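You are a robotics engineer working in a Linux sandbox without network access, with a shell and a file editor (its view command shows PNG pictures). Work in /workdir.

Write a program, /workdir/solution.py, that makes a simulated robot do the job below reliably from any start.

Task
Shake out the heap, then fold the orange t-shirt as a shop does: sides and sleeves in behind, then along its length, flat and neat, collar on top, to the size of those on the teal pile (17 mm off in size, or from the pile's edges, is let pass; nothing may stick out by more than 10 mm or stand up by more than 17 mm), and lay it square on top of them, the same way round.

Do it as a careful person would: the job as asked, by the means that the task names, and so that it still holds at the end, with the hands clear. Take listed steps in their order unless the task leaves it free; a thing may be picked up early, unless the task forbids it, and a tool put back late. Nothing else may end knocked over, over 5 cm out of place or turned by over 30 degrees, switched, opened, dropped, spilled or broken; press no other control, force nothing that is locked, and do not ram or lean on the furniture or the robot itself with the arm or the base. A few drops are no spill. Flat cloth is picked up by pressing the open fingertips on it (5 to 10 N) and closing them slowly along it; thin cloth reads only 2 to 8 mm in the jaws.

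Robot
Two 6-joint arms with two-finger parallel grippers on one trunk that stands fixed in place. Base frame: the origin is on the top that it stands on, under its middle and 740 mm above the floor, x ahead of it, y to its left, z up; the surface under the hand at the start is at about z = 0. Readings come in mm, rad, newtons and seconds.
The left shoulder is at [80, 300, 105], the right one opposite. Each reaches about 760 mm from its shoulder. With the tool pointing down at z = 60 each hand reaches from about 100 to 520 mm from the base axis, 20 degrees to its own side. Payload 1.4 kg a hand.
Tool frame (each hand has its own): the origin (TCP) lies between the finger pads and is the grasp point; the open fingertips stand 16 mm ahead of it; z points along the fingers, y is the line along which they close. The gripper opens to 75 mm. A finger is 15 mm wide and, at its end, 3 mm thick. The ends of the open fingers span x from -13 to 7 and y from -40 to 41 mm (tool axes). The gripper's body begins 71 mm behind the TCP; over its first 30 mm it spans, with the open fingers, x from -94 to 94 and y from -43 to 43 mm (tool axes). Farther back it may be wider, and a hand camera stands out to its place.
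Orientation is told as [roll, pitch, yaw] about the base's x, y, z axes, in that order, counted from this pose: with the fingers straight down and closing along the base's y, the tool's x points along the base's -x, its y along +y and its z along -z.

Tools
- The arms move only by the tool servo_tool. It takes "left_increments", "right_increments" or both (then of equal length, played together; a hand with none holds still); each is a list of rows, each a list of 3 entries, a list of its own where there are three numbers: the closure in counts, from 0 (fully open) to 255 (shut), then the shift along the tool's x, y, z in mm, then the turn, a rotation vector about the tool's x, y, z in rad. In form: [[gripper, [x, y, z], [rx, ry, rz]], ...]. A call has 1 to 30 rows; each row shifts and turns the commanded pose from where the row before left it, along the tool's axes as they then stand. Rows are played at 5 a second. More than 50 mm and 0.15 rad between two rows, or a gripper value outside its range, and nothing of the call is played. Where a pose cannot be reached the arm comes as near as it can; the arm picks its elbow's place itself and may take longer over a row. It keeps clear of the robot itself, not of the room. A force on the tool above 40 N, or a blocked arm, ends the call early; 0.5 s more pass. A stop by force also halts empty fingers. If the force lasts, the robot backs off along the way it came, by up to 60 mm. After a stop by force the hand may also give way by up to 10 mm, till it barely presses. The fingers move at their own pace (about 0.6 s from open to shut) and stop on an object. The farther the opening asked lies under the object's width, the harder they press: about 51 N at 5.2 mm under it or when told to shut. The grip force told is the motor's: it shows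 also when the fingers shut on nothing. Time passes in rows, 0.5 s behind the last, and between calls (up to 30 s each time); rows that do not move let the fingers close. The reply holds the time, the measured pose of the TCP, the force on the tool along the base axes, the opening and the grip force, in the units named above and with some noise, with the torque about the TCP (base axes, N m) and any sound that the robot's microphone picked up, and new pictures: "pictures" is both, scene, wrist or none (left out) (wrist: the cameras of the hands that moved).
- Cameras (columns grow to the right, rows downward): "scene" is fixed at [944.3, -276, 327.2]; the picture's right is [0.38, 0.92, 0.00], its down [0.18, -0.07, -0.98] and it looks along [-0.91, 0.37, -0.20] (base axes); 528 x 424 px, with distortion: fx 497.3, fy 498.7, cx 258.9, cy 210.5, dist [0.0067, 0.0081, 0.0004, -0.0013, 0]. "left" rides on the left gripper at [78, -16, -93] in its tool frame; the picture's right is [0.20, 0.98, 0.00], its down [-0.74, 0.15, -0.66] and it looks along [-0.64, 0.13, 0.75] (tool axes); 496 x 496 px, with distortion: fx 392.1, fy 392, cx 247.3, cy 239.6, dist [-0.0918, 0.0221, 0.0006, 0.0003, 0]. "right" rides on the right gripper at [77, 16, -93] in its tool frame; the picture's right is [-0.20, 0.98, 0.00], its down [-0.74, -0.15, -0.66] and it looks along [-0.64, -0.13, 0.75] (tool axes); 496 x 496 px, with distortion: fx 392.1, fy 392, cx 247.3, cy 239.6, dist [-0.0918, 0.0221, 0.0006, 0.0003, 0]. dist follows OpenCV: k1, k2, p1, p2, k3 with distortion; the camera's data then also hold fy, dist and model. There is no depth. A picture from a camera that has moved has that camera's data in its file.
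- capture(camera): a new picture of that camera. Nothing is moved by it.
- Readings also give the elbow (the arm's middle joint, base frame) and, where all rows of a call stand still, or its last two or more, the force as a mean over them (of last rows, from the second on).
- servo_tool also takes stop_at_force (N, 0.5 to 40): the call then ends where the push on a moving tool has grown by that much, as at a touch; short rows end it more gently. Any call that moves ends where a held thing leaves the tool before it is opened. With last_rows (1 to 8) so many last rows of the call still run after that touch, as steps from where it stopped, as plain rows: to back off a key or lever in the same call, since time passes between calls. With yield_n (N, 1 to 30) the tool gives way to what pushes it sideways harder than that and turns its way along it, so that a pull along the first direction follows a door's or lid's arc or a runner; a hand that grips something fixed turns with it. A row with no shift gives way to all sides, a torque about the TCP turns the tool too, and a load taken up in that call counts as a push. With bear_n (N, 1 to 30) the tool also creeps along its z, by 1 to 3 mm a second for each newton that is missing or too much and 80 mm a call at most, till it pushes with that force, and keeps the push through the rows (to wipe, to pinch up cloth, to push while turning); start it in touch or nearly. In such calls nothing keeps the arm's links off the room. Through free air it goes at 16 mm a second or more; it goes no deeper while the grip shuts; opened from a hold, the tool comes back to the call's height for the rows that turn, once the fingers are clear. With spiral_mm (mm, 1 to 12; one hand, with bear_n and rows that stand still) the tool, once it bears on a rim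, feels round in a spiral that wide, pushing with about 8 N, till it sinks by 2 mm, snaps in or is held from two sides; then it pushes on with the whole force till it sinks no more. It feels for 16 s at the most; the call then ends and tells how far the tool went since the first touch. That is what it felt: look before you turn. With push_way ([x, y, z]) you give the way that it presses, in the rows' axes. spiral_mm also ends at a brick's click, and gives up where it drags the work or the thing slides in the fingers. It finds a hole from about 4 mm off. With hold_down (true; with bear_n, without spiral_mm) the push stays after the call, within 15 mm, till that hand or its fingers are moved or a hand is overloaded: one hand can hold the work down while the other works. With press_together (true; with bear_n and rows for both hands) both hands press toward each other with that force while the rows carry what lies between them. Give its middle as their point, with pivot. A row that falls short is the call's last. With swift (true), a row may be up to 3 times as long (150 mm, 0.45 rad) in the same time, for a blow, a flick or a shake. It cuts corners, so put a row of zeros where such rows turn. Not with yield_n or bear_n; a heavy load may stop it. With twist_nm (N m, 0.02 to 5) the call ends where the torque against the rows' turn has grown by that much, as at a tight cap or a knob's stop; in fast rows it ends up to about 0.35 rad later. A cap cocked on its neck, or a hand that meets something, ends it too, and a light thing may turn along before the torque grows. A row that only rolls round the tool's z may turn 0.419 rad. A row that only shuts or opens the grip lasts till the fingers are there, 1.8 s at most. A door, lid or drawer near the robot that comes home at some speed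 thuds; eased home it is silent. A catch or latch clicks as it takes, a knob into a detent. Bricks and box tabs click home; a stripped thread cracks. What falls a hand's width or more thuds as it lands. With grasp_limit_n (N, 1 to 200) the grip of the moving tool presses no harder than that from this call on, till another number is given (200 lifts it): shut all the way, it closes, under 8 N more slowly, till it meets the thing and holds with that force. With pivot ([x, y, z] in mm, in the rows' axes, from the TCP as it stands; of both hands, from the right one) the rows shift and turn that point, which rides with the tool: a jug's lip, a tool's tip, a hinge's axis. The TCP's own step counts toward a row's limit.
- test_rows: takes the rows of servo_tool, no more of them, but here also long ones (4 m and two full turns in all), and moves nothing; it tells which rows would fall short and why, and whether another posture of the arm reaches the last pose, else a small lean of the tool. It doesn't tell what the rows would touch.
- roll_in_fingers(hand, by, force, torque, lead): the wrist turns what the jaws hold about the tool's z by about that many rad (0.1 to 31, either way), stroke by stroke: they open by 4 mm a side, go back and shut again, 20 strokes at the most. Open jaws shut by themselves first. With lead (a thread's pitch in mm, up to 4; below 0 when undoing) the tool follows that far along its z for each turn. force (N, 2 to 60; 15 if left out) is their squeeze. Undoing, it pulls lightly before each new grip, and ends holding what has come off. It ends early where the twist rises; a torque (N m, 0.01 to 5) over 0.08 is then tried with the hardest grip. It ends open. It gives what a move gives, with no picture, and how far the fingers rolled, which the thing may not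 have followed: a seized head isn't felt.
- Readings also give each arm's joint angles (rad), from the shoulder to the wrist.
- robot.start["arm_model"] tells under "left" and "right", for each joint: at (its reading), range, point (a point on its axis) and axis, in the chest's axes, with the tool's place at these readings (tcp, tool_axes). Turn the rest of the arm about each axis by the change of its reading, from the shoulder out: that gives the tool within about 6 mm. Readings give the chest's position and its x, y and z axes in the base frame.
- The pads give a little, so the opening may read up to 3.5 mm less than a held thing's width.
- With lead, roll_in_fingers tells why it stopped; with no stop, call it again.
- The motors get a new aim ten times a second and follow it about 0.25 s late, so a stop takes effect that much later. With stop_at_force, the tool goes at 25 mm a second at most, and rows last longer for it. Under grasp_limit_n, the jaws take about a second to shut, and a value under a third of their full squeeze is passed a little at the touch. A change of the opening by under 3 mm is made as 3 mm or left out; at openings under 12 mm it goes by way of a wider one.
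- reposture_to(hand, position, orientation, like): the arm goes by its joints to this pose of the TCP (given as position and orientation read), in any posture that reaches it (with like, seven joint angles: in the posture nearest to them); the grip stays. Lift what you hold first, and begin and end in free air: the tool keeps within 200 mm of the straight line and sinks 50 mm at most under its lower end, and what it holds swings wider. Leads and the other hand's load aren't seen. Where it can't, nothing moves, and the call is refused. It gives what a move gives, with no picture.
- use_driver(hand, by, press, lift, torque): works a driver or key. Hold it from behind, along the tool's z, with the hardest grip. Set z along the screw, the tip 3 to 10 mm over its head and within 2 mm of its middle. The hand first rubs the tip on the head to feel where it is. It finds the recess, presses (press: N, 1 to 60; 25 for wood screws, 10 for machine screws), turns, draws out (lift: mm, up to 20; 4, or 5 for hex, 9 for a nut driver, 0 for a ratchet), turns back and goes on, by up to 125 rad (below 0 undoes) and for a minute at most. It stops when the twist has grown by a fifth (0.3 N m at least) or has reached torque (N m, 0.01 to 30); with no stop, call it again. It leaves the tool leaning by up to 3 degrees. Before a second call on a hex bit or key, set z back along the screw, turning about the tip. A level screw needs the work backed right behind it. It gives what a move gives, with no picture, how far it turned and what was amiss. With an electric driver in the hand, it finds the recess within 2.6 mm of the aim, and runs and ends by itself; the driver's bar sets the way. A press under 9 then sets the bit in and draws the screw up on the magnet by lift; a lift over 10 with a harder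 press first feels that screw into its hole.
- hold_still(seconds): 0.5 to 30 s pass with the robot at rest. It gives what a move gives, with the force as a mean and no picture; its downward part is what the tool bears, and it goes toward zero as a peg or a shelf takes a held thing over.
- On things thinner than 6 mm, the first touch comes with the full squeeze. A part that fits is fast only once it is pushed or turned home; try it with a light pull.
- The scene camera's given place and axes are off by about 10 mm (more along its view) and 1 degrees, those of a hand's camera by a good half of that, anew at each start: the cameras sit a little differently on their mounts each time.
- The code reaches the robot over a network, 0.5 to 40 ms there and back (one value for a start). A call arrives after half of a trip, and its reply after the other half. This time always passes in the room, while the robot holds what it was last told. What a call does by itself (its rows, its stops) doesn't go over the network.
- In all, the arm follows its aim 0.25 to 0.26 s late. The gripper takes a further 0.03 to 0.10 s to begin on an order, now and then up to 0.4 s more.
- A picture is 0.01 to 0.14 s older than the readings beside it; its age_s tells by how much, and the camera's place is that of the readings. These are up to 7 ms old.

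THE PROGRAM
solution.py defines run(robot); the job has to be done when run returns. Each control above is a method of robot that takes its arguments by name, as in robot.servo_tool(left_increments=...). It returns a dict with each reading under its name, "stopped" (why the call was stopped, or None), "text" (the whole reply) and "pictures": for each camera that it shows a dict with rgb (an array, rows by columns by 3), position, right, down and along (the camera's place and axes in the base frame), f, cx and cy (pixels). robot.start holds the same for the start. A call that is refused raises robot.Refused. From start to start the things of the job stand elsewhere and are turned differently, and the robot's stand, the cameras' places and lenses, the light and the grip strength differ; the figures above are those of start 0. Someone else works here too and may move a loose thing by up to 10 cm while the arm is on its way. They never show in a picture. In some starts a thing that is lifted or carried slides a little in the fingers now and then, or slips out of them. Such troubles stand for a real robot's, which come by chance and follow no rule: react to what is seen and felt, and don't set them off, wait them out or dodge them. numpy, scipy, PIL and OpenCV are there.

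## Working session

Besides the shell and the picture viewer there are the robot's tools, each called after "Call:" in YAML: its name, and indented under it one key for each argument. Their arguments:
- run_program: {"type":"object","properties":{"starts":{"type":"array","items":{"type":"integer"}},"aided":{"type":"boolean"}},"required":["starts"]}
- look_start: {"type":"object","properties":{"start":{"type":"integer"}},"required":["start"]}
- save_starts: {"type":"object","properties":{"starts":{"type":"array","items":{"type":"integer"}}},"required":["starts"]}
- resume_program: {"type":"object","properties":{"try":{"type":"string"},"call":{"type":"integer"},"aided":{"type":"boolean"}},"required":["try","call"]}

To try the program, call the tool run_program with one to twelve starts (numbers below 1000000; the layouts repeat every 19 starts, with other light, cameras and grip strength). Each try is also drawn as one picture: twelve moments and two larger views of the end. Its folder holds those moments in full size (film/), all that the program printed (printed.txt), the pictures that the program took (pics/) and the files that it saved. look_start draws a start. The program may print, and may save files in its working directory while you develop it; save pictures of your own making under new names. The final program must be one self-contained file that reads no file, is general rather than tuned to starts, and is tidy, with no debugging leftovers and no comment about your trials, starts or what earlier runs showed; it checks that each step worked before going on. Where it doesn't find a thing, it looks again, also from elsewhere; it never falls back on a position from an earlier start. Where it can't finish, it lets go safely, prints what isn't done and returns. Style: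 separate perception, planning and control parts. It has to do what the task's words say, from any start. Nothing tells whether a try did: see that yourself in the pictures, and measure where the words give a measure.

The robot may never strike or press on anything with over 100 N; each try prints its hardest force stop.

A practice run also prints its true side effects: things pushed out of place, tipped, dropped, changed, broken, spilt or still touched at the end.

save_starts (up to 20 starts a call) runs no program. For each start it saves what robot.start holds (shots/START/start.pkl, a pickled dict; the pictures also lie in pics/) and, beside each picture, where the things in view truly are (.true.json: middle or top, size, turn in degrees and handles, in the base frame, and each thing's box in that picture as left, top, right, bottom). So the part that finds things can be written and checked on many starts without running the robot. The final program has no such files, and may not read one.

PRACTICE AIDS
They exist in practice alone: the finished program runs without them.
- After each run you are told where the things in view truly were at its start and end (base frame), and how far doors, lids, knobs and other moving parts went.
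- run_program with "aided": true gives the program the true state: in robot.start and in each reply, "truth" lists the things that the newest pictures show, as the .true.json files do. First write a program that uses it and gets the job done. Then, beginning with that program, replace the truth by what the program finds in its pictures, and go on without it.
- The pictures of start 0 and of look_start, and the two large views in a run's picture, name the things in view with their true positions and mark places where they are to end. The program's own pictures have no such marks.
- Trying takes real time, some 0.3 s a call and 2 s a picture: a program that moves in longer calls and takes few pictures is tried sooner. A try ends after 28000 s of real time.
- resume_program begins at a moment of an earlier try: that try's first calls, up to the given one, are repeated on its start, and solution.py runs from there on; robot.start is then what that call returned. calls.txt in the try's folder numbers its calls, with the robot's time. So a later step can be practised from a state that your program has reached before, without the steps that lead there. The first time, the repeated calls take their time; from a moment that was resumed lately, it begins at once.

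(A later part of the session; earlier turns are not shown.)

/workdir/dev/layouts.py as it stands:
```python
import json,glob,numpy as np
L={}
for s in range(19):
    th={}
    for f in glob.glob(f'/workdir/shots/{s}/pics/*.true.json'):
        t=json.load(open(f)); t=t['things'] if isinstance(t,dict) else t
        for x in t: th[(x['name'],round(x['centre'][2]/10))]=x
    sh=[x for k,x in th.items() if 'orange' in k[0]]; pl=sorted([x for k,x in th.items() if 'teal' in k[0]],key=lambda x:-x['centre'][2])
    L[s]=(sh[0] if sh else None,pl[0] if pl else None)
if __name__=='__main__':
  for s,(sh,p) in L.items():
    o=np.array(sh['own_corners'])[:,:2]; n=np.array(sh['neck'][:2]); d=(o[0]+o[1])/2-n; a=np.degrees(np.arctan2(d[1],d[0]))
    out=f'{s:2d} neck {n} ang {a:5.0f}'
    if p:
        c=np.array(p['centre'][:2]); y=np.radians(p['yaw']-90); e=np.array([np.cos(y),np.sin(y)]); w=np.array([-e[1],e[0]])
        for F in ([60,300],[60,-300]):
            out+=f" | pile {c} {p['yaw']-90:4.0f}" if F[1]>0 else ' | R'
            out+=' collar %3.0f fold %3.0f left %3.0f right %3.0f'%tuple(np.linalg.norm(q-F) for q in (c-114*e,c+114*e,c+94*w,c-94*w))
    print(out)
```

```bash
cd /workdir && cat dev/prim7.py dev/e16.py; python3 dev/layouts.py; cat dev/p3.py dev/load.py dev/sheet.py dev/crop.py
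```

```text
def hem_up(d, eyes, f, L, W, inset=16., H=125, lean=.5, span=42, margin=7., drag=40, to=-5., wide=50, back=(50, 5), force=7.):
    grips = {h: Grip(f.world([L - margin - span, sg * (W / 2 - inset)]), f.axes[0], span, 3) for h, sg in zip(HANDS, (1, -1))}
    def course(uv, start, k):
        out = start + drag * f.axes[0]
        return [Waypoint(lifted(start + t * drag * f.axes[0], 6 + 10 * t)) for t in np.linspace(0, 1, k // 5 + 1)[1:]] + arc(out, f.world([to + drag + L - uv[0], uv[1]]), H, 0, f.axes[0], lean, k, z0=16, z1=28)
    landed, shift = grab(d, eyes, grips, f.axes[1], {h: course(f.local(g.point), g.point, 5) for h, g in grips.items()}, force)
    w = [d.width(h) for h in HANDS]
    C = {h: carrying(d.pose(h)[1], f.axes[1], course(f.local(landed[h]), d.pose(h)[0][:2], 20)) for h in HANDS}
    d.follow({h: c[:14] for h, c in C.items()}, 'both'); tell(d, f, 'hem top')
    d.follow({h: c[14:] for h, c in C.items()}, 'both'); tell(d, f, 'hem over')
    let_go(d, list(HANDS), -f.axes[0], wide, back)
    eyes.park(*HANDS)
    return w
def slide2(d, h, a, b, z=8, force=4., opening=70.):
    """a, b: frames whose origin is the place pressed."""
    sw = b.angle - a.angle
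    n = int(max(np.linalg.norm(b.origin - a.origin) / 12, abs(sw) / .09)) + 2
    way = [(a.origin + min(1, 1.5 * t) * (b.origin - a.origin), sw * np.clip((t - .15) / .85, 0, 1)) for t in np.linspace(0, 1, n)]
    best = np.inf, None
    for ang in np.arange(0, 2 * np.pi, np.pi / 6):
        arm = d.arms[h]; roll = wrap(ang - np.pi / 2 - bearing(a.origin - arm.foot)) * arm.axes[5, 2]
        if abs(roll) > 2.1: continue
        G = lambda k: [Goal(lifted(p, z), [(TOOL_Y, lifted(heading(ang + s), 0), 150), (TOOL_Z, -UP, 20)], opening) for p, s in way[::k] + way[-1:]]
        q, miss, cost = d.postures.solve({h: G(1)[0]}, {**d.aim, h: arm.seed(a.origin, roll)}, stay=1.)
        paths, miss, cost = d.postures.follow({h: G(4)}, q)
        total = 10 * miss + cost + 3 * max(abs(x[5]) for x, _ in paths[h])
        if total < best[0]: best = total, q, G(1)
    say('slide cost', best[0]); _, q, G = best
    top = d.postures.solve({h: Goal(G[0].tip + 75 * UP, G[0].wishes)}, q)[0]
    d.travel({h: top[h]}, {h: opening}, lowest=z + 70)
    d.follow({h: [Goal(G[0].tip + k * UP, G[0].wishes, opening) for k in (50, 25)]})
    paths, _, _ = d.postures.follow({h: G[:1] * 2 + G + G[-1:]}, d.aim)
    d.play({h: [(d.arms[h].pressing(x, force), w) for x, w in paths[h]]})
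    d.follow({h: [Goal(G[-1].tip + k * UP, G[-1].wishes, opening) for k in (10, 40, 75)]})
HALF = np.array([114.5, 94.5])
def pushed(pile, f, w, s):
    t = w * s
    return Frame(pile.world(s * (np.sinc(t / np.pi) * f + np.sin(t / 2) * np.sinc(t / 2 / np.pi) * np.array([-f[1], f[0]]))), pile.angle + t)
def plan_push(d, pile, target, rho=95.):
    best = np.linalg.norm(np.r_[pile.origin - target.origin, 100 * wrap(pile.angle - target.angle)]), None
    for k in range(4):
        n = heading(k * np.pi / 2); t = heading((k + 1) * np.pi / 2)
        for a in np.linspace(-1, 1, 31) * (HALF[1 - k % 2] - 42):
            c = a * t - HALF[k % 2] * n
            for beta in np.linspace(-.35, .35, 9):
                f = heading(k * np.pi / 2 + beta); w = (c[0] * f[1] - c[1] * f[0]) / rho ** 2
                for s in np.r_[np.arange(5, 60, 5), np.arange(60, 500, 15)]:
                    if abs(w * s) > 1.2: break
                    e = pushed(pile, f, w, s)
                    miss = np.linalg.norm(np.r_[e.origin - target.origin, 100 * wrap(e.angle - target.angle)])
                    if miss < best[0]:
                        pts = np.array([pile.world(c - 25 * n), pushed(pile, f, w, s / 2).world(c), e.world(c)])
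                        for h in HANDS:
                            r = np.linalg.norm(pts - d.arms[h].foot, axis=1)
                            if r.min() > 185 and r.max() < 520: best = miss, (h, c, n, f, w, s); break
    return best
def push(d, pile, h, c, n, f, w, s, lean=.3, z=14):
    frames = [pushed(pile, f, w, x) for x in np.linspace(0, s, int(s / 14) + 2)]
    way = [(pile.world(c - k * n), pile) for k in (28, 16, 6)] + [(e.world(c - 4 * n), e) for e in frames]
    best = np.inf, None
    for sign in (1, -1):
        G = [Goal(lifted(p, z), [(TOOL_Y, lifted(sign * np.array([-n[1], n[0]]) @ e.axes, 0), 150), (TOOL_Z, unit(lifted(np.tan(lean) * n @ e.axes, -1)), 20)], FULL_OPEN) for p, e in way]
        arm = d.arms[h]; roll = wrap(bearing(G[0].wishes[0][1]) - np.pi / 2 - bearing(way[0][0] - arm.foot)) * arm.axes[5, 2]
        if abs(roll) > 2.5: continue
        q, miss, cost = d.postures.solve({h: G[0]}, {**d.aim, h: arm.seed(way[0][0], roll)}, stay=1.)
        _, miss, cost = d.postures.follow({h: G[::4] + G[-1:]}, q)
        if 10 * miss + cost < best[0]: best = 10 * miss + cost, q, G
    say('push cost', best[0]); _, q, G = best
    top = d.postures.solve({h: Goal(G[0].tip + 90 * UP, G[0].wishes)}, q)[0]
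    d.travel({h: top[h]}, {h: FULL_OPEN}, lowest=100)
    back = G[-1].tip - lifted(25 * n @ frames[-1].axes, 0)
    d.follow({h: [Goal(G[0].tip + k * UP, G[0].wishes, FULL_OPEN) for k in (60, 30, 10, 0)] + G + G[-1:]}, 'both')
    d.follow({h: [Goal(back + k * UP, G[-1].wishes, FULL_OPEN) for k in (0, 0, 45, 90)]})
    return frames[-1]
def pile_now(d, eyes, where, h='left'):
    eyes.look_at(h, where, 1)
    x = max(things(d.reply, 'teal'), key=lambda x: x['centre'][2])
    return Frame(np.array(x['centre'][:2]), np.radians(x['yaw'] - 90))
def move_pile(d, eyes, pile, target, good):
    for k in range(5):
        e = np.linalg.norm(np.r_[pile.origin - target.origin, 100 * wrap(pile.angle - target.angle)])
        miss, p = plan_push(d, pile, target)
        say('pile', pile.origin, round(np.degrees(pile.angle)), 'target', target.origin, round(np.degrees(target.angle)), 'err', round(e), 'plan', round(miss), p)
        if e < good or p is None: break
        eyes.park(*[h for h in HANDS if h != p[0]])
        guess = push(d, pile, *p); pile = pile_now(d, eyes, guess.origin, p[0])
        say('   expected', guess.origin, round(np.degrees(guess.angle)))
    return pile
def transfer(d, eyes, f, L, W, pile, inset=24., span=40, margin=-4, H=275, us=-45., ue=220., dip=10., power=1.5, back=(40, 5), lean=.5, hang=212., spread=2.):
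    side = dict(zip(HANDS, (1, -1))); v = W / 2 - inset
    grips = {h: Grip(f.world([L - margin - span, -sg * v]), f.axes[0], span, 4) for h, sg in side.items()}
    sw = wrap(pile.angle - f.angle - np.pi)
    def course(h, start, k):
        y = side[h] * (v + spread); a, b = f.world([L - 70, 0]), pile.world([us, 0])
        out = [Waypoint(np.r_[start + (f.world([L - 70, -y]) - start) * t, 6 + (H - 6) * t]) for t in np.linspace(0, 1, k + 1)[1:]]
        out += [Waypoint(lifted(Frame(a + t * (b - a), pile.angle - sw * (1 - t)).world([0, y]), H), sw * t) for t in np.linspace(0, 1, k + 1)[1:]]
        z0 = 42 + hang - dip
        out += [Waypoint(lifted(pile.world([us, y]), H + t * (z0 - H)), sw) for t in np.linspace(0, 1, k // 3 + 1)[1:]]
        for t in np.linspace(0, np.pi / 2, 5 * k // 3 + 1)[1:]:
            s, c = np.sin(t), np.cos(t); r = (s ** power + abs(c) ** power) ** (-1 / power)
            out.append(Waypoint(lifted(pile.world([us + (ue - us) * s * r, y]), 56 + (z0 - 56) * c * r), sw, lifted(-lean * s * pile.axes[0], -1)))
        return out
    grab(d, eyes, grips, f.axes[1], {h: course(h, g.point, 3) for h, g in grips.items()}, 8); tell(d, f, 'fold pinched')
    C = {h: carrying(d.pose(h)[1], f.axes[1], course(h, d.pose(h)[0][:2], 12)) for h in HANDS}
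    for a, b in ((0, 12), (12, 28), (28, 38), (38, 48)):
        d.follow({h: C[h][a:b] for h in HANDS}, 'both'); tell(d, pile, 'carry%d tips %s' % (b, [np.r_[pile.local(d.pose(h)[0]), d.pose(h)[0][2]].round() for h in HANDS]))
        say('      neck z', [x['neck'][2] for x in things(d.reply)])
    let_go(d, list(HANDS), pile.axes[0], 45, back)
    eyes.park(*HANDS)
def run(robot):
    d, eyes, shirt = setup(robot)
    P = {2: dict(side=dict(H=50, du=-15, bulge=30, span=28), hem=dict(), lay=dict()),
         5: dict(side=dict(H=40, du=-15, bulge=20, span=28), hem=dict(span=36, margin=5), lay=dict(power=1.25)),
         12: dict(side=dict(H=55, du=-15, bulge=20, span=30, back=(30, 15), wide=30), hem=dict(inset=12), lay=dict(power=1.8, span=34)),
         21: dict(side=dict(H=50, du=-12, bulge=20, span=24, back=(30, 15), wide=26), hem=dict(inset=22), lay=dict(us=-30, span=46)),
         24: dict(side=dict(H=50, du=-18, bulge=35, span=30), hem=dict(margin=0, span=40), lay=dict(us=-30, dip=0, power=1.3)),
         4: dict(side=dict(H=40, du=-15, bulge=30, span=30, back=(35, 10), wide=45), hem=dict(span=50), lay=dict(us=-55, dip=25)),
         13: dict(side=dict(H=50, du=-15, bulge=20, span=30, lean=.4), hem=dict(force=11), lay=dict(margin=-10, span=44)),
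         17: dict(side=dict(H=65, du=-15, bulge=20, span=30), hem=dict(span=34, inset=12), lay=dict(inset=34))}[START]
    for sg in (1, -1):
        h, name = HANDS[sg < 0], 'm%d' % (1 + (sg < 0))
        w = fold_side(d, eyes, shirt, sg, h, name, line_v=88., at=.25, z1=14 if sg > 0 else 22, **P['side'])
        keep = (lambda uv: uv[:, 1] < 50) if sg > 0 else (lambda uv: np.abs(uv[:, 1]) < 58)
        V = [eyes.look_at(h, shirt.world([u, 20 * sg]), 1) for u in (110, 340)]
        shirt = refit(V, shirt, keep); x = things(d.reply)[0]
        W = [k[sg > 0] for k in widths(V, shirt)]
        line = np.polyfit((20, 60, 120, 200, 280, 350, 420), W, 1)
        pts = [[u, np.polyval(line, u) - 12 * sg] for u in np.linspace(415, 30, 8)] + [[100, 15 * sg], [120, -35 * sg], [160, -5 * sg]]
        pat2(d, eyes, [shirt.world(p) for p in pts], hands=[h], high=45 if sg > 0 else 55)
        V = [eyes.look_at(h, shirt.world([u, 0]), 1) for u in (110, 340)]; eyes.park(h)
        shirt = refit(V, shirt, keep)
        draw(V, shirt, name); y = things(d.robot.capture(camera='scene'))[0]
        txt = ' '.join(f'{k}{v}' for k, v in P['side'].items()) + f"|{w} top{x['top_z']} {y['top_z']}"
        say('RESULT', START, name, txt, W, [k[sg > 0] for k in widths(V, shirt)]); label(name, txt)
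    f, L, W = measure(V, shirt, 6); t = TopView(V, f, (L - 40, L - 15), (-150, 150), 5, 1.); c = t.v[t.blob(ORANGE).mean(0) > .5]
    say('RESULT strip', L, W, 'hem', c[0], c[-1]); f = Frame(f.origin, f.angle + (c[0] + c[-1]) / 2 / L)
    w = hem_up(d, eyes, f, L, c[-1] - c[0], **P['hem'])
    V = [eyes.look_at('right', f.world([150, 0]), 1)]; f, L, W = measure(V, f, 12); draw(V, f, 'packet', 15, (-80, 320), (-200, 200)); say('RESULT packet', w, L, W, 'top', things(d.reply)[0]['top_z'])
    goal = Frame(np.array([371., -200]), f.angle + wrap(np.pi - f.angle - .5) + .5)
    slide2(d, 'right', Frame(f.world([L / 2, 0]), f.angle), goal)
    f = Frame(goal.world([-L / 2, 0]), goal.angle)
    V = [eyes.look_at('right', goal.origin, 1)]; eyes.park('right'); g, L, W = measure(V, f, 12); draw(V, g, 'turned', 15, (-80, 320), (-200, 200)); say('RESULT turned', f.local(g.origin), g.angle - f.angle, L, W); f = g
    home = pile_now(d, eyes, np.array([330., 400]))
    pile = move_pile(d, eyes, home, Frame(np.array([315., 45]), np.clip(home.angle, -.1, .4)), 30); eyes.park(*HANDS)
    collar = Frame(pile.world([-114.5, 0]), pile.angle)
    transfer(d, eyes, f, L, W, collar, **P['lay'])
    V = [eyes.look_at('left', pile.origin, 1)]; draw(V, collar, 'laid', 55, (-80, 320), (-200, 200)); tell(d, collar, 'RESULT laid')
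    pat2(d, eyes, [collar.world([u, v]) for u, vs in ((205, (-70, 0, 70)), (130, (70, 0, -70)), (55, (-70, 0, 70))) for v in vs], z=50, high=60, hands=['left'])
    pile = pile_now(d, eyes, pile.origin); draw([eyes.view('left')], collar, 'patted', 55, (-80, 320), (-200, 200)); tell(d, collar, 'RESULT patted')
    pile = move_pile(d, eyes, pile, home, 15); collar = Frame(pile.world([-114.5, 0]), pile.angle)
    V = [eyes.look_at('left', pile.origin, 1)]; draw(V, collar, 'end', 55, (-80, 320), (-200, 200)); tell(d, collar, 'RESULT end')
    eyes.park(*HANDS)
 0 neck [88. 53.] ang   -12 | pile [335. 462.]  -14 collar 251 fold 408 left 391 right 262 | R collar 807 fold 830 left 904 right 717
 1 neck [ 99. -95.] ang     3 | pile [360. 358.]  -18 collar 213 fold 409 left 361 right 273 | R collar 719 fold 745 left 817 right 630
 2 neck [ 85. -32.] ang     2 | pile [337. 416.]  -14 collar 220 fold 398 left 364 right 255 | R collar 762 fold 790 left 861 right 675
 3 neck [ 256. -502.] ang    45 | pile [250.  57.]   42 collar 336 fold 321 left 215 right 402 | R collar 300 fold 513 left 445 right 383
 4 neck [ 88. -35.] ang     1 | pile [257. 483.]  -19 collar 238 fold 338 left 355 right 191 | R collar 825 fold 806 left 901 right 714
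 5 neck [74.  0.] ang     2 | pile [352. 366.]    2 collar 189 fold 412 left 330 right 297 | R collar 686 fold 783 left 813 right 644
 6 neck [ 94. -74.] ang     0 | pile [396. 424.]   -1 collar 255 fold 466 left 402 right 336 | R collar 759 fold 851 left 885 right 713
 7 neck [73. 37.] ang    -5 | pile [357. 452.]  -11 collar 254 fold 429 left 399 right 285 | R collar 796 fold 837 left 901 right 716
 8 neck [98. 29.] ang    -9 | pile [388. 449.]  -24 collar 297 fold 444 left 435 right 297 | R collar 826 fold 825 left 912 right 724
 9 neck [75. 24.] ang    -4 | pile [272. 439.]   35 collar 140 fold 367 left 268 right 273 | R collar 684 fold 860 left 831 right 713
10 neck [  95. -104.] ang     9 | pile [302. 387.]  -27 collar 197 fold 345 left 332 right 199 | R collar 752 fold 722 left 822 right 635
11 neck [ 98. -86.] ang    -0 | pile [375. 354.]   20 collar 208 fold 432 left 317 right 349 | R collar 649 fold 811 left 794 right 664
12 neck [92. 14.] ang    -6 | pile [400. 511.]  -17 collar 336 fold 483 left 475 right 335 | R collar 875 fold 898 left 973 right 786
13 neck [102. -46.] ang    -5 | pile [292. 377.]  -12 collar 157 fold 348 left 303 right 213 | R collar 711 fold 738 left 809 right 622
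14 neck [ 131. -165.] ang     3 | pile [386. 287.]    8 collar 215 fold 439 left 323 right 355 | R collar 610 fold 746 left 749 right 599
15 neck [ 83. -57.] ang     4 | pile [339. 419.]   32 collar 192 fold 416 left 303 right 331 | R collar 683 fold 865 left 831 right 719
16 neck [ 354. -511.] ang    58 | pile [219.  76.]   60 collar 338 fold 250 left 193 right 362 | R collar 295 fold 522 left 430 right 407
17 neck [79. -3.] ang     1 | pile [344. 417.]  -18 collar 232 fold 401 left 375 right 256 | R collar 772 fold 787 left 865 right 677
18 neck [ 343. -491.] ang    55 | pile [215.  96.]   41 collar 287 fold 273 left 163 right 350 | R collar 329 fold 529 left 476 right 391
exec(open('/workdir/dev/load.py').read())
import time
exec(open('/workdir/dev/prim2.py').read().split('def hover')[0]); src=open('/workdir/dev/prim2.py').read()
exec(src[src.index('def arc'):src.index('def fold_part')])
s,arms,views,shirt=load_survey('/workdir/runs/006_start12')
P=Postures(arms); park={h:Eyes.PARK for h in HANDS}
def show(name,grips,line,courses):
    t=time.time(); cost,q=plan_grips(P,grips,line,courses,park)
    if q is None: print(name,'none'); return
    tools={h:arms[h].true_pose(q[h])[1] for h in grips}
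    paths,miss,c=P.follow({h:carrying(tools[h],line,courses[h]) for h in grips},q)
    print(name,'cost %.0f miss %.1f'%(cost,miss),{h[0]:(np.round(tools[h][:,2]*100).astype(int).tolist(),'camside',int(np.sign(tools[h][1,0])), 'end',np.round(arms[h].true_pose(paths[h][-1][0])[1][:,2]*100).astype(int).tolist()) for h in grips},'%.1fs'%(time.time()-t))
def hem(f,drag,v=78):
    grips={h:Grip(f.world([451-7-42,v*sg]),f.axes[0],42,3) for h,sg in zip(HANDS,(1,-1))}
    C={h:[Waypoint(lifted(g.point+drag*f.axes[0],14))]+arc(g.point+drag*f.axes[0],f.world([drag+44,f.local(g.point)[1]]),125,0,f.axes[0],.5,5,z0=14,z1=28) for h,g in grips.items()}
    show(f'hem {f.origin} {np.degrees(f.angle):.0f} {drag}',grips,f.axes[1],C)
for o,a in (((60,0),0),((75,-35),0),((85,-60),0),((85,50),-8),((115,-100),5),((115,-100),15),((90,-100),0)):
    for drag in (0,40): hem(Frame(np.array(o,float),np.radians(a)),drag)
T=Frame(np.zeros(2),np.pi/4)
for u,v,a in ((-140,-400,45),(-140,-430,50),(-120,-430,55),(-130,-400,40)):
    for drag in (40,80,120): hem(Frame(T.world([u,v]),np.radians(a)),drag)
def lay(f,pile,v=72):
    L=218; grips={h:Grip(f.world([L+4-40,-v*sg]),f.axes[0],40,4) for h,sg in zip(HANDS,(1,-1))}
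    sw=wrap(pile.angle-f.angle-np.pi); C={}
    for h,sg in zip(HANDS,(1,-1)):
        C[h]=[Waypoint(lifted(f.world([L-30,-v*sg]),120)),Waypoint(lifted(f.world([L-60,-v*sg]),270)),Waypoint(lifted(pile.world([-40,v*sg]),270),sw),Waypoint(lifted(pile.world([100,v*sg]),200),sw,lifted(-.3*pile.axes[0],-1)),Waypoint(lifted(pile.world([215,v*sg]),58),sw,lifted(-.5*pile.axes[0],-1))]
    show(f'lay {f.origin} {np.degrees(f.angle):.0f} pile {pile.world([114,0])} {np.degrees(pile.angle):.0f}',grips,f.axes[1],C)
for c,a in (((300,40),0),((330,60),0),((350,100),0),((330,60),-20),((330,60),20),((300,40),25),((250,57),42),((280,40),45),((219,76),60)):
    a=np.radians(a); pile=Frame(np.array(c,float)-114*heading(a),a)
    for o,b in (((480,-170),180),((470,-140),195)): lay(Frame(np.array(o,float),np.radians(b)),pile)
import sys,pickle,os
src=''.join(open('/workdir/src/'+f).read() for f in('a_head.py','b_percept.py','b2_plan.py','c_control.py','d_survey.py'))
exec(src)
np.set_printoptions(precision=1, suppress=True, linewidth=200)
def load_survey(run):
    s,V,e,sh,f=pickle.load(open(run+'/survey.pkl','rb'))
    arms={h:Arm(s['arm_model'][h],np.array(s['chest position'])) for h in HANDS}
    for h in HANDS: arms[h].errors=e[h]
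    views=[]
    for rgb,lab,lens,dist,given,post,h in V:
        v=View.__new__(View);v.rgb,v.labels,v.lens,v.distortion,v.given,v.posture,v.arm=rgb,lab,lens,dist,given,post,arms[h];views.append(v)
    return s,arms,views,Frame(*sh)
import sys,glob,os
from PIL import Image,ImageDraw
def sheet(files,out='/workdir/tmp.png',cols=4,w=400):
    ims=[Image.open(f).convert('RGB') for f in files]
    ims=[i.resize((w,int(i.height*w/i.width)),Image.LANCZOS) for i in ims]
    h=max(i.height for i in ims);rows=(len(ims)+cols-1)//cols
    W=Image.new('RGB',(w*min(cols,len(ims)),h*rows))
    for k,(i,f) in enumerate(zip(ims,files)):
        ImageDraw.Draw(i).text((3,3),os.path.basename(f)[:-4],fill=(255,255,0))
        W.paste(i,((k%cols)*w,(k//cols)*h))
    W.save(out)
if __name__=='__main__':
    sheet(sys.argv[3:],cols=int(sys.argv[1]),w=int(sys.argv[2]))
import sys, cv2, numpy as np
# crop.py COLS SCALE files: crops round the orange
cols, S, fs = int(sys.argv[1]), float(sys.argv[2]), sys.argv[3:]
T = []
for f in fs:
    im = cv2.imread(f); b, g, r = im.astype(float).transpose(2, 0, 1)
    m = ((r - b) / (r + g + b + 15) > .26) & (r > 55); m = cv2.morphologyEx(m.astype(np.uint8), cv2.MORPH_OPEN, np.ones((3, 3)))
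    y, x = np.nonzero(m); cy, cx = ((y.min() + y.max()) // 2, (x.min() + x.max()) // 2) if len(y) else (212, 264)
    W = 1880 // cols; H = int(W * .62)
    c = cv2.resize(cv2.getRectSubPix(im, (int(W / S), int(H / S)), (float(cx), float(cy))), (W, H), interpolation=cv2.INTER_CUBIC)
    cv2.putText(c, f.split('/')[1][-7:] + ' ' + f.split('/')[-1][:-4], (3, 14), 0, .5, (0, 255, 255)); T.append(c)
T += [T[0] * 0] * (-len(T) % cols)
cv2.imwrite('tmp.png', np.vstack([np.hstack(T[i:i + cols]) for i in range(0, len(T), cols)]))
```

```bash
cd /workdir && for s in 2 4 5 12 13 17 21 24; do echo == $s; grep -v '^  \[' runs/021_start$s/log.txt | cut -c1-260 | tail -14; done; ls runs/021_start12
```

```text
== 2
      neck z [65.0]
carry28 tips [array([-43.,  60., 246.]), array([-43., -61., 244.])] own [[-29, -74, 61], [-30, 59, 48], [-39, -38, 101], [-60, 70, 89]] neck [-65.  37.] top 259.0 open 0.09 {}
      neck z [32.0]
carry38 tips [array([122.,  60., 173.]), array([124., -62., 173.])] own [[37, -75, 50], [2, 61, 47], [55, -41, 60], [24, 66, 64]] neck [-11.  33.] top 188.0 open 0.2 {}
      neck z [21.0]
carry48 tips [array([218.,  59.,  60.]), array([218., -64.,  60.])] own [[55, -90, 59], [36, 71, 48], [86, -40, 47], [71, 73, 59]] neck [18. 39.] top 77.0 open 0.29 {}
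      neck z [43.0]
RESULT laid own [[55, -91, 59], [36, 71, 48], [86, -40, 47], [70, 73, 59]] neck [18. 39.] top 74.0 open 0.31 {}
RESULT patted own [[63, -93, 42], [45, 68, 47], [94, -42, 47], [79, 68, 58]] neck [29. 34.] top 70.0 open 0.31 {}
pile [300.  43.] 2 target [337. 416.] -14 err 376 plan 15 ('left', array([ -4.8, -94.5]), array([0., 1.]), array([0., 1.]), np.float64(-0.0005355493998153276), np.int64(375))
push cost 6.05037312108267
   expected [324.5 416.6] -10
pile [329. 408.] -12 target [337. 416.] -14 err 12 plan 3 ('left', array([-58. , -94.5]), array([0., 1.]), array([0.3, 0.9]), np.float64(-0.00244651241447178), np.int64(10))
RESULT end own [[58, -91, 46], [41, 69, 47], [91, -41, 47], [76, 70, 58]] neck [25. 35.] top 70.0 open 0.31 {}
== 4
      neck z [52.0]
RESULT laid own [[60, -64, 47], [34, 60, 55], [131, -62, 55], [110, 49, 59]] neck [ 41. -26.] top 74.0 open 0.28 {}
RESULT patted own [[62, -70, 45], [39, 58, 50], [138, -66, 51], [117, 45, 59]] neck [ 51. -32.] top 70.0 open 0.28 {}
pile [316.  47.] -10 target [257. 483.] -19 err 440 plan 18 ('left', array([ 33.8, -94.5]), array([0., 1.]), array([-0.3,  0.9]), np.float64(-6.889004836976972e-05), np.int64(435))
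push cost 7.734110066473125
   expected [246.5 476.4] -12
pile [392. 414.] -53 target [257. 483.] -19 err 163 plan 8 ('left', array([114.5,  52.5]), array([-1.,  0.]), array([-1. , -0.2]), np.float64(0.0035194195610019157), np.int64(150))
push cost 7.428084753847896
   expected [260.9 483.3] -23
pile [270. 496.] -28 target [257. 483.] -19 err 24 plan 2 ('left', array([-38.7,  94.5]), array([-0., -1.]), array([-0.3, -0.9]), np.float64(0.007615097436894416), np.int64(20))
push cost 4.0819375082481955
   expected [256.2 481.6] -19
pile [261. 484.] -18 target [257. 483.] -19 err 4 plan 1 ('left', array([114.5,   7. ]), array([-1.,  0.]), array([-0.9, -0.3]), np.float64(-0.0036217385001349072), np.int64(5))
RESULT end own [[61, -72, 46], [41, 59, 50], [140, -68, 51], [118, 44, 59]] neck [ 53. -34.] top 71.0 open 0.27 {}
== 5
carry38 tips [array([106.,  72., 165.]), array([107., -70., 167.])] own [[43, -104, 2], [1, 87, 25], [50, -26, 48], [-3, -26, 30]] neck [-15.  32.] top 185.0 open 0.21 {}
      neck z [9.0]
carry48 tips [array([214.,  72.,  60.]), array([219., -69.,  63.])] own [[51, -108, 2], [37, 93, 46], [79, -27, 52], [31, -30, 43]] neck [20. 35.] top 81.0 open 0.32 {}
      neck z [43.0]
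RESULT laid own [[51, -108, 2], [36, 92, 45], [79, -27, 52], [31, -29, 43]] neck [20. 35.] top 77.0 open 0.34 {}
RESULT patted own [[54, -109, 2], [37, 91, 45], [84, -31, 50], [35, -36, 43]] neck [21. 29.] top 72.0 open 0.34 {}
pile [317.  40.] 6 target [352. 366.] 2 err 328 plan 5 ('left', array([-19.3, -94.5]), array([0., 1.]), array([0.2, 1. ]), np.float64(-0.00028640746994281315), np.int64(330))
push cost 7.239713266110442
   expected [355.7 367.6] 1
pile [363. 360.] -6 target [352. 366.] 2 err 19 plan 3 ('left', array([114.5,  45.5]), array([-1.,  0.]), array([-0.9,  0.3]), np.float64(0.009086233505618276), np.int64(15))
push cost 6.687509133715305
   expected [349.1 365.7] 2
pile [353. 361.] -4 target [352. 366.] 2 err 12 plan 6 ('left', array([ 72.5, -94.5]), array([0., 1.]), array([0.1, 1. ]), np.float64(0.008917544679989951), np.int64(10))
RESULT end own [[56, -111, 2], [37, 90, 46], [85, -32, 50], [35, -39, 43]] neck [22. 27.] top 71.0 open 0.33 {}
== 12
carry38 tips [array([138.,  61., 185.]), array([134., -62., 185.])] own [[14, -42, 46], [48, 75, 46], [82, -59, 71], [74, 67, 78]] neck [4. 8.] top 200.0 open 0.18 {}
      neck z [43.0]
carry48 tips [array([221.,  61.,  61.]), array([221., -61.,  63.])] own [[28, -43, 47], [64, 77, 51], [104, -57, 56], [102, 66, 74]] neck [30. 11.] top 81.0 open 0.24 {}
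      neck z [46.0]
RESULT laid own [[28, -43, 47], [64, 77, 49], [104, -57, 56], [100, 65, 74]] neck [30. 10.] top 83.0 open 0.26 {}
RESULT patted own [[34, -49, 46], [72, 77, 45], [110, -64, 53], [108, 58, 67]] neck [38.  0.] top 74.0 open 0.26 {}
pile [318.  43.] 0 target [400. 511.] -17 err 476 plan 22 ('left', array([ -4.8, -94.5]), array([0., 1.]), array([0., 1.]), np.float64(-0.0005355493998153276), np.int64(480))
push cost 5.563081299553576
   expected [379.4 517.7] -15
pile [374. 509.] -17 target [400. 511.] -17 err 26 plan 1 ('left', array([-114.5,  -42. ]), array([1., 0.]), array([0.9, 0.3]), np.float64(2.125817018733921e-05), np.int64(25))
push cost 0.3065440209487694
   expected [399.  510.3] -17
pile [398. 505.] -19 target [400. 511.] -17 err 7 plan 1 ('left', array([ 62.8, -94.5]), array([0., 1.]), array([0., 1.]), np.float64(0.006962142197599262), np.int64(5))
RESULT end own [[36, -51, 46], [73, 75, 45], [112, -65, 53], [110, 57, 67]] neck [39. -3.] top 74.0 open 0.27 {}
== 13
carry38 tips [array([120.,  68., 175.]), array([120., -66., 175.])] own [[10, -50, 50], [43, 56, 48], [106, -61, 93], [84, 80, 92]] neck [10. 18.] top 198.0 open 0.16 {}
      neck z [43.0]
carry48 tips [array([219.,  67.,  61.]), array([218., -65.,  62.])] own [[41, -60, 50], [57, 68, 55], [148, -62, 51], [138, 80, 64]] neck [46. 20.] top 85.0 open 0.23 {}
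      neck z [55.0]
RESULT laid own [[40, -61, 49], [56, 69, 55], [149, -60, 51], [139, 81, 63]] neck [48. 23.] top 77.0 open 0.26 {}
RESULT patted own [[46, -69, 49], [61, 69, 50], [156, -66, 51], [148, 77, 60]] neck [59. 16.] top 72.0 open 0.25 {}
pile [318.  53.] -2 target [292. 377.] -12 err 326 plan 13 ('left', array([ 14.5, -94.5]), array([0., 1.]), array([-0.2,  1. ]), np.float64(-0.00024096223694994662), np.int64(330))
push cost 6.558982762089515
   expected [285.  381.3] -7
pile [333. 367.] -9 target [292. 377.] -12 err 43 plan 3 ('left', array([114.5, -21. ]), array([-1.,  0.]), array([-1. ,  0.1]), np.float64(-0.0012092731415112858), np.int64(40))
push cost 4.231553974293618
   expected [294.4 377.6] -12
pile [293. 378.] -12 target [292. 377.] -12 err 1 plan 1 None
RESULT end own [[48, -67, 51], [65, 68, 52], [162, -68, 51], [156, 75, 61]] neck [65. 15.] top 73.0 open 0.25 {}
== 17
carry38 tips [array([119.,  59., 175.]), array([121., -58., 180.])] own [[42, -62, 43], [16, 49, 53], [79, -55, 72], [74, 64, 75]] neck [-3. 15.] top 196.0 open 0.17 {}
      neck z [38.0]
carry48 tips [array([217.,  58.,  61.]), array([219., -57.,  63.])] own [[59, -55, 45], [52, 53, 58], [112, -51, 56], [114, 64, 58]] neck [34. 18.] top 83.0 open 0.25 {}
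      neck z [46.0]
RESULT laid own [[59, -55, 45], [51, 53, 57], [111, -51, 56], [112, 64, 58]] neck [32. 18.] top 74.0 open 0.28 {}
RESULT patted own [[65, -57, 46], [52, 51, 49], [118, -54, 55], [121, 60, 58]] neck [42. 14.] top 70.0 open 0.27 {}
pile [320.  50.] -2 target [344. 417.] -18 err 369 plan 20 ('left', array([ -0. , -94.5]), array([0., 1.]), array([-0.1,  1. ]), np.float64(-0.000915036317882591), np.int64(360))
push cost 6.96897430266279
   expected [360.1 406.1] -21
pile [387. 387.] -25 target [344. 417.] -18 err 54 plan 3 ('left', array([114.5,  -7. ]), array([-1.,  0.]), array([-1. ,  0.3]), np.float64(0.0025431634621551668), np.int64(50))
push cost 7.55174662249632
   expected [346.8 416.6] -18
pile [345. 414.] -19 target [344. 417.] -18 err 4 plan 2 ('left', array([ 67.7, -94.5]), array([0., 1.]), array([-0.3,  0.9]), np.float64(0.0034526733996084), np.int64(5))
RESULT end own [[68, -58, 48], [53, 50, 49], [123, -54, 54], [124, 60, 58]] neck [47. 12.] top 69.0 open 0.26 {}
== 21
carry38 tips [array([127.,  67., 176.]), array([125., -66., 164.])] own [[47, -77, 45], [32, 63, 47], [93, -61, 75], [62, 55, 68]] neck [  0. -27.] top 192.0 open 0.19 {}
      neck z [42.0]
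carry48 tips [array([219.,  66.,  61.]), array([215., -66.,  54.])] own [[76, -86, 59], [60, 62, 61], [125, -69, 57], [99, 48, 62]] neck [ 42. -36.] top 81.0 open 0.26 {}
      neck z [43.0]
RESULT laid own [[74, -86, 59], [58, 62, 60], [124, -69, 57], [98, 49, 63]] neck [ 41. -35.] top 78.0 open 0.28 {}
RESULT patted own [[78, -94, 51], [63, 60, 53], [128, -75, 54], [104, 44, 60]] neck [ 45. -40.] top 73.0 open 0.28 {}
pile [296.  47.] 2 target [337. 416.] -14 err 372 plan 19 ('left', array([ -4.8, -94.5]), array([0., 1.]), array([0., 1.]), np.float64(-0.0005355493998153276), np.int64(375))
push cost 5.778573118952544
   expected [320.5 420.6] -10
pile [323. 413.] -11 target [337. 416.] -14 err 15 plan 2 ('left', array([-114.5,   -3.5]), array([1., 0.]), array([0.9, 0.3]), np.float64(-0.00398603816716713), np.int64(15))
push cost 0.4045709545326105
   expected [337.9 414.9] -14
pile [342. 411.] -14 target [337. 416.] -14 err 7 plan 2 ('left', array([114.5, -42. ]), array([-1.,  0.]), array([-0.9,  0.3]), np.float64(-2.125817018733842e-05), np.int64(5))
RESULT end own [[80, -95, 50], [62, 60, 53], [130, -74, 53], [104, 45, 60]] neck [ 46. -41.] top 73.0 open 0.28 {}
== 24
   expected [343.7 358.5] 9
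pile [318. 345.] 8 target [352. 366.] 2 err 41 plan 27 ('left', array([-72.5, -94.5]), array([0., 1.]), array([0.3, 0.9]), np.float64(-0.00395575389217671), np.int64(30))
push cost 0.4157361974899962
   expected [326.  373.9] 1
pile [318. 365.] -1 target [352. 366.] 2 err 34 plan 32 ('left', array([-14.5, -94.5]), array([0., 1.]), array([0.3, 0.9]), np.float64(0.0020812120186430106), np.int64(15))
push cost 0.2581043900284095
   expected [323.2 379.1] 1
pile [318. 372.] -1 target [352. 366.] 2 err 35 plan 30 ('left', array([-72.5,  94.5]), array([-0., -1.]), array([ 0.3, -0.9]), np.float64(0.003955753892176716), np.int64(20))
push cost 0.47534048425955744
   expected [325.3 353.4] 4
pile [318. 360.] 7 target [352. 366.] 2 err 36 plan 31 ('left', array([-72.5, -94.5]), array([0., 1.]), array([0.3, 0.9]), np.float64(-0.00395575389217671), np.int64(15))
push cost 0.3769810088029573
   expected [321.8 374.5] 4
RESULT end own [[79, -96, 43], [76, 78, 51], [112, -64, 53], [109, 49, 54]] neck [ 48. -24.] top 70.0 open 0.27 {}
calls.txt
end.png
film
film.png
laid.png
log.txt
m1.png
m2.png
packet.png
patted.png
pics
printed.txt
solution.py
turned.png
```

```bash
cd /workdir && python3 dev/sheet.py 8 235 $(for n in m2 packet laid patted; do for s in 2 4 5 12 13 17 21 24; do echo runs/021_start$s/$n.png; done; done) && grep -h RESULT runs/021_start12/log.txt | cut -c1-220; cat runs/021_start12/printed.txt | tail -5
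```

```text
RESULT 12 m1 H55 du-15 bulge20 span30 back(30, 15) wide30|(4.2, 3.9) top25.0 23.0 [76, 78, 76, 76, 78, 78, 76] [78, 80, 78, 78, 80, 82, 82]
RESULT 12 m2 H55 du-15 bulge20 span30 back(30, 15) wide30|(3.7, 3.6) top27.0 23.0 [-100, -100, -98, -96, -98, -98, -98] [-94, -98, -92, -82, -76, -70, -64]
RESULT strip 431.57852626939797 170.0 hem -87.0 81.0
RESULT packet [6.5, 4.8] 213.0088230164404 170.0 top 41.0
RESULT turned [-10.3  20.9] -0.11256979590589689 214.0617167184881 172.0
RESULT laid own [[28, -43, 47], [64, 77, 49], [104, -57, 56], [100, 65, 74]] neck [30. 10.] top 83.0 open 0.26 {}
RESULT patted own [[34, -49, 46], [72, 77, 45], [110, -64, 53], [108, 58, 67]] neck [38.  0.] top 74.0 open 0.26 {}
RESULT end own [[36, -51, 46], [73, 75, 45], [112, -65, 53], [110, 57, 67]] neck [39. -3.] top 74.0 open 0.27 {}
```

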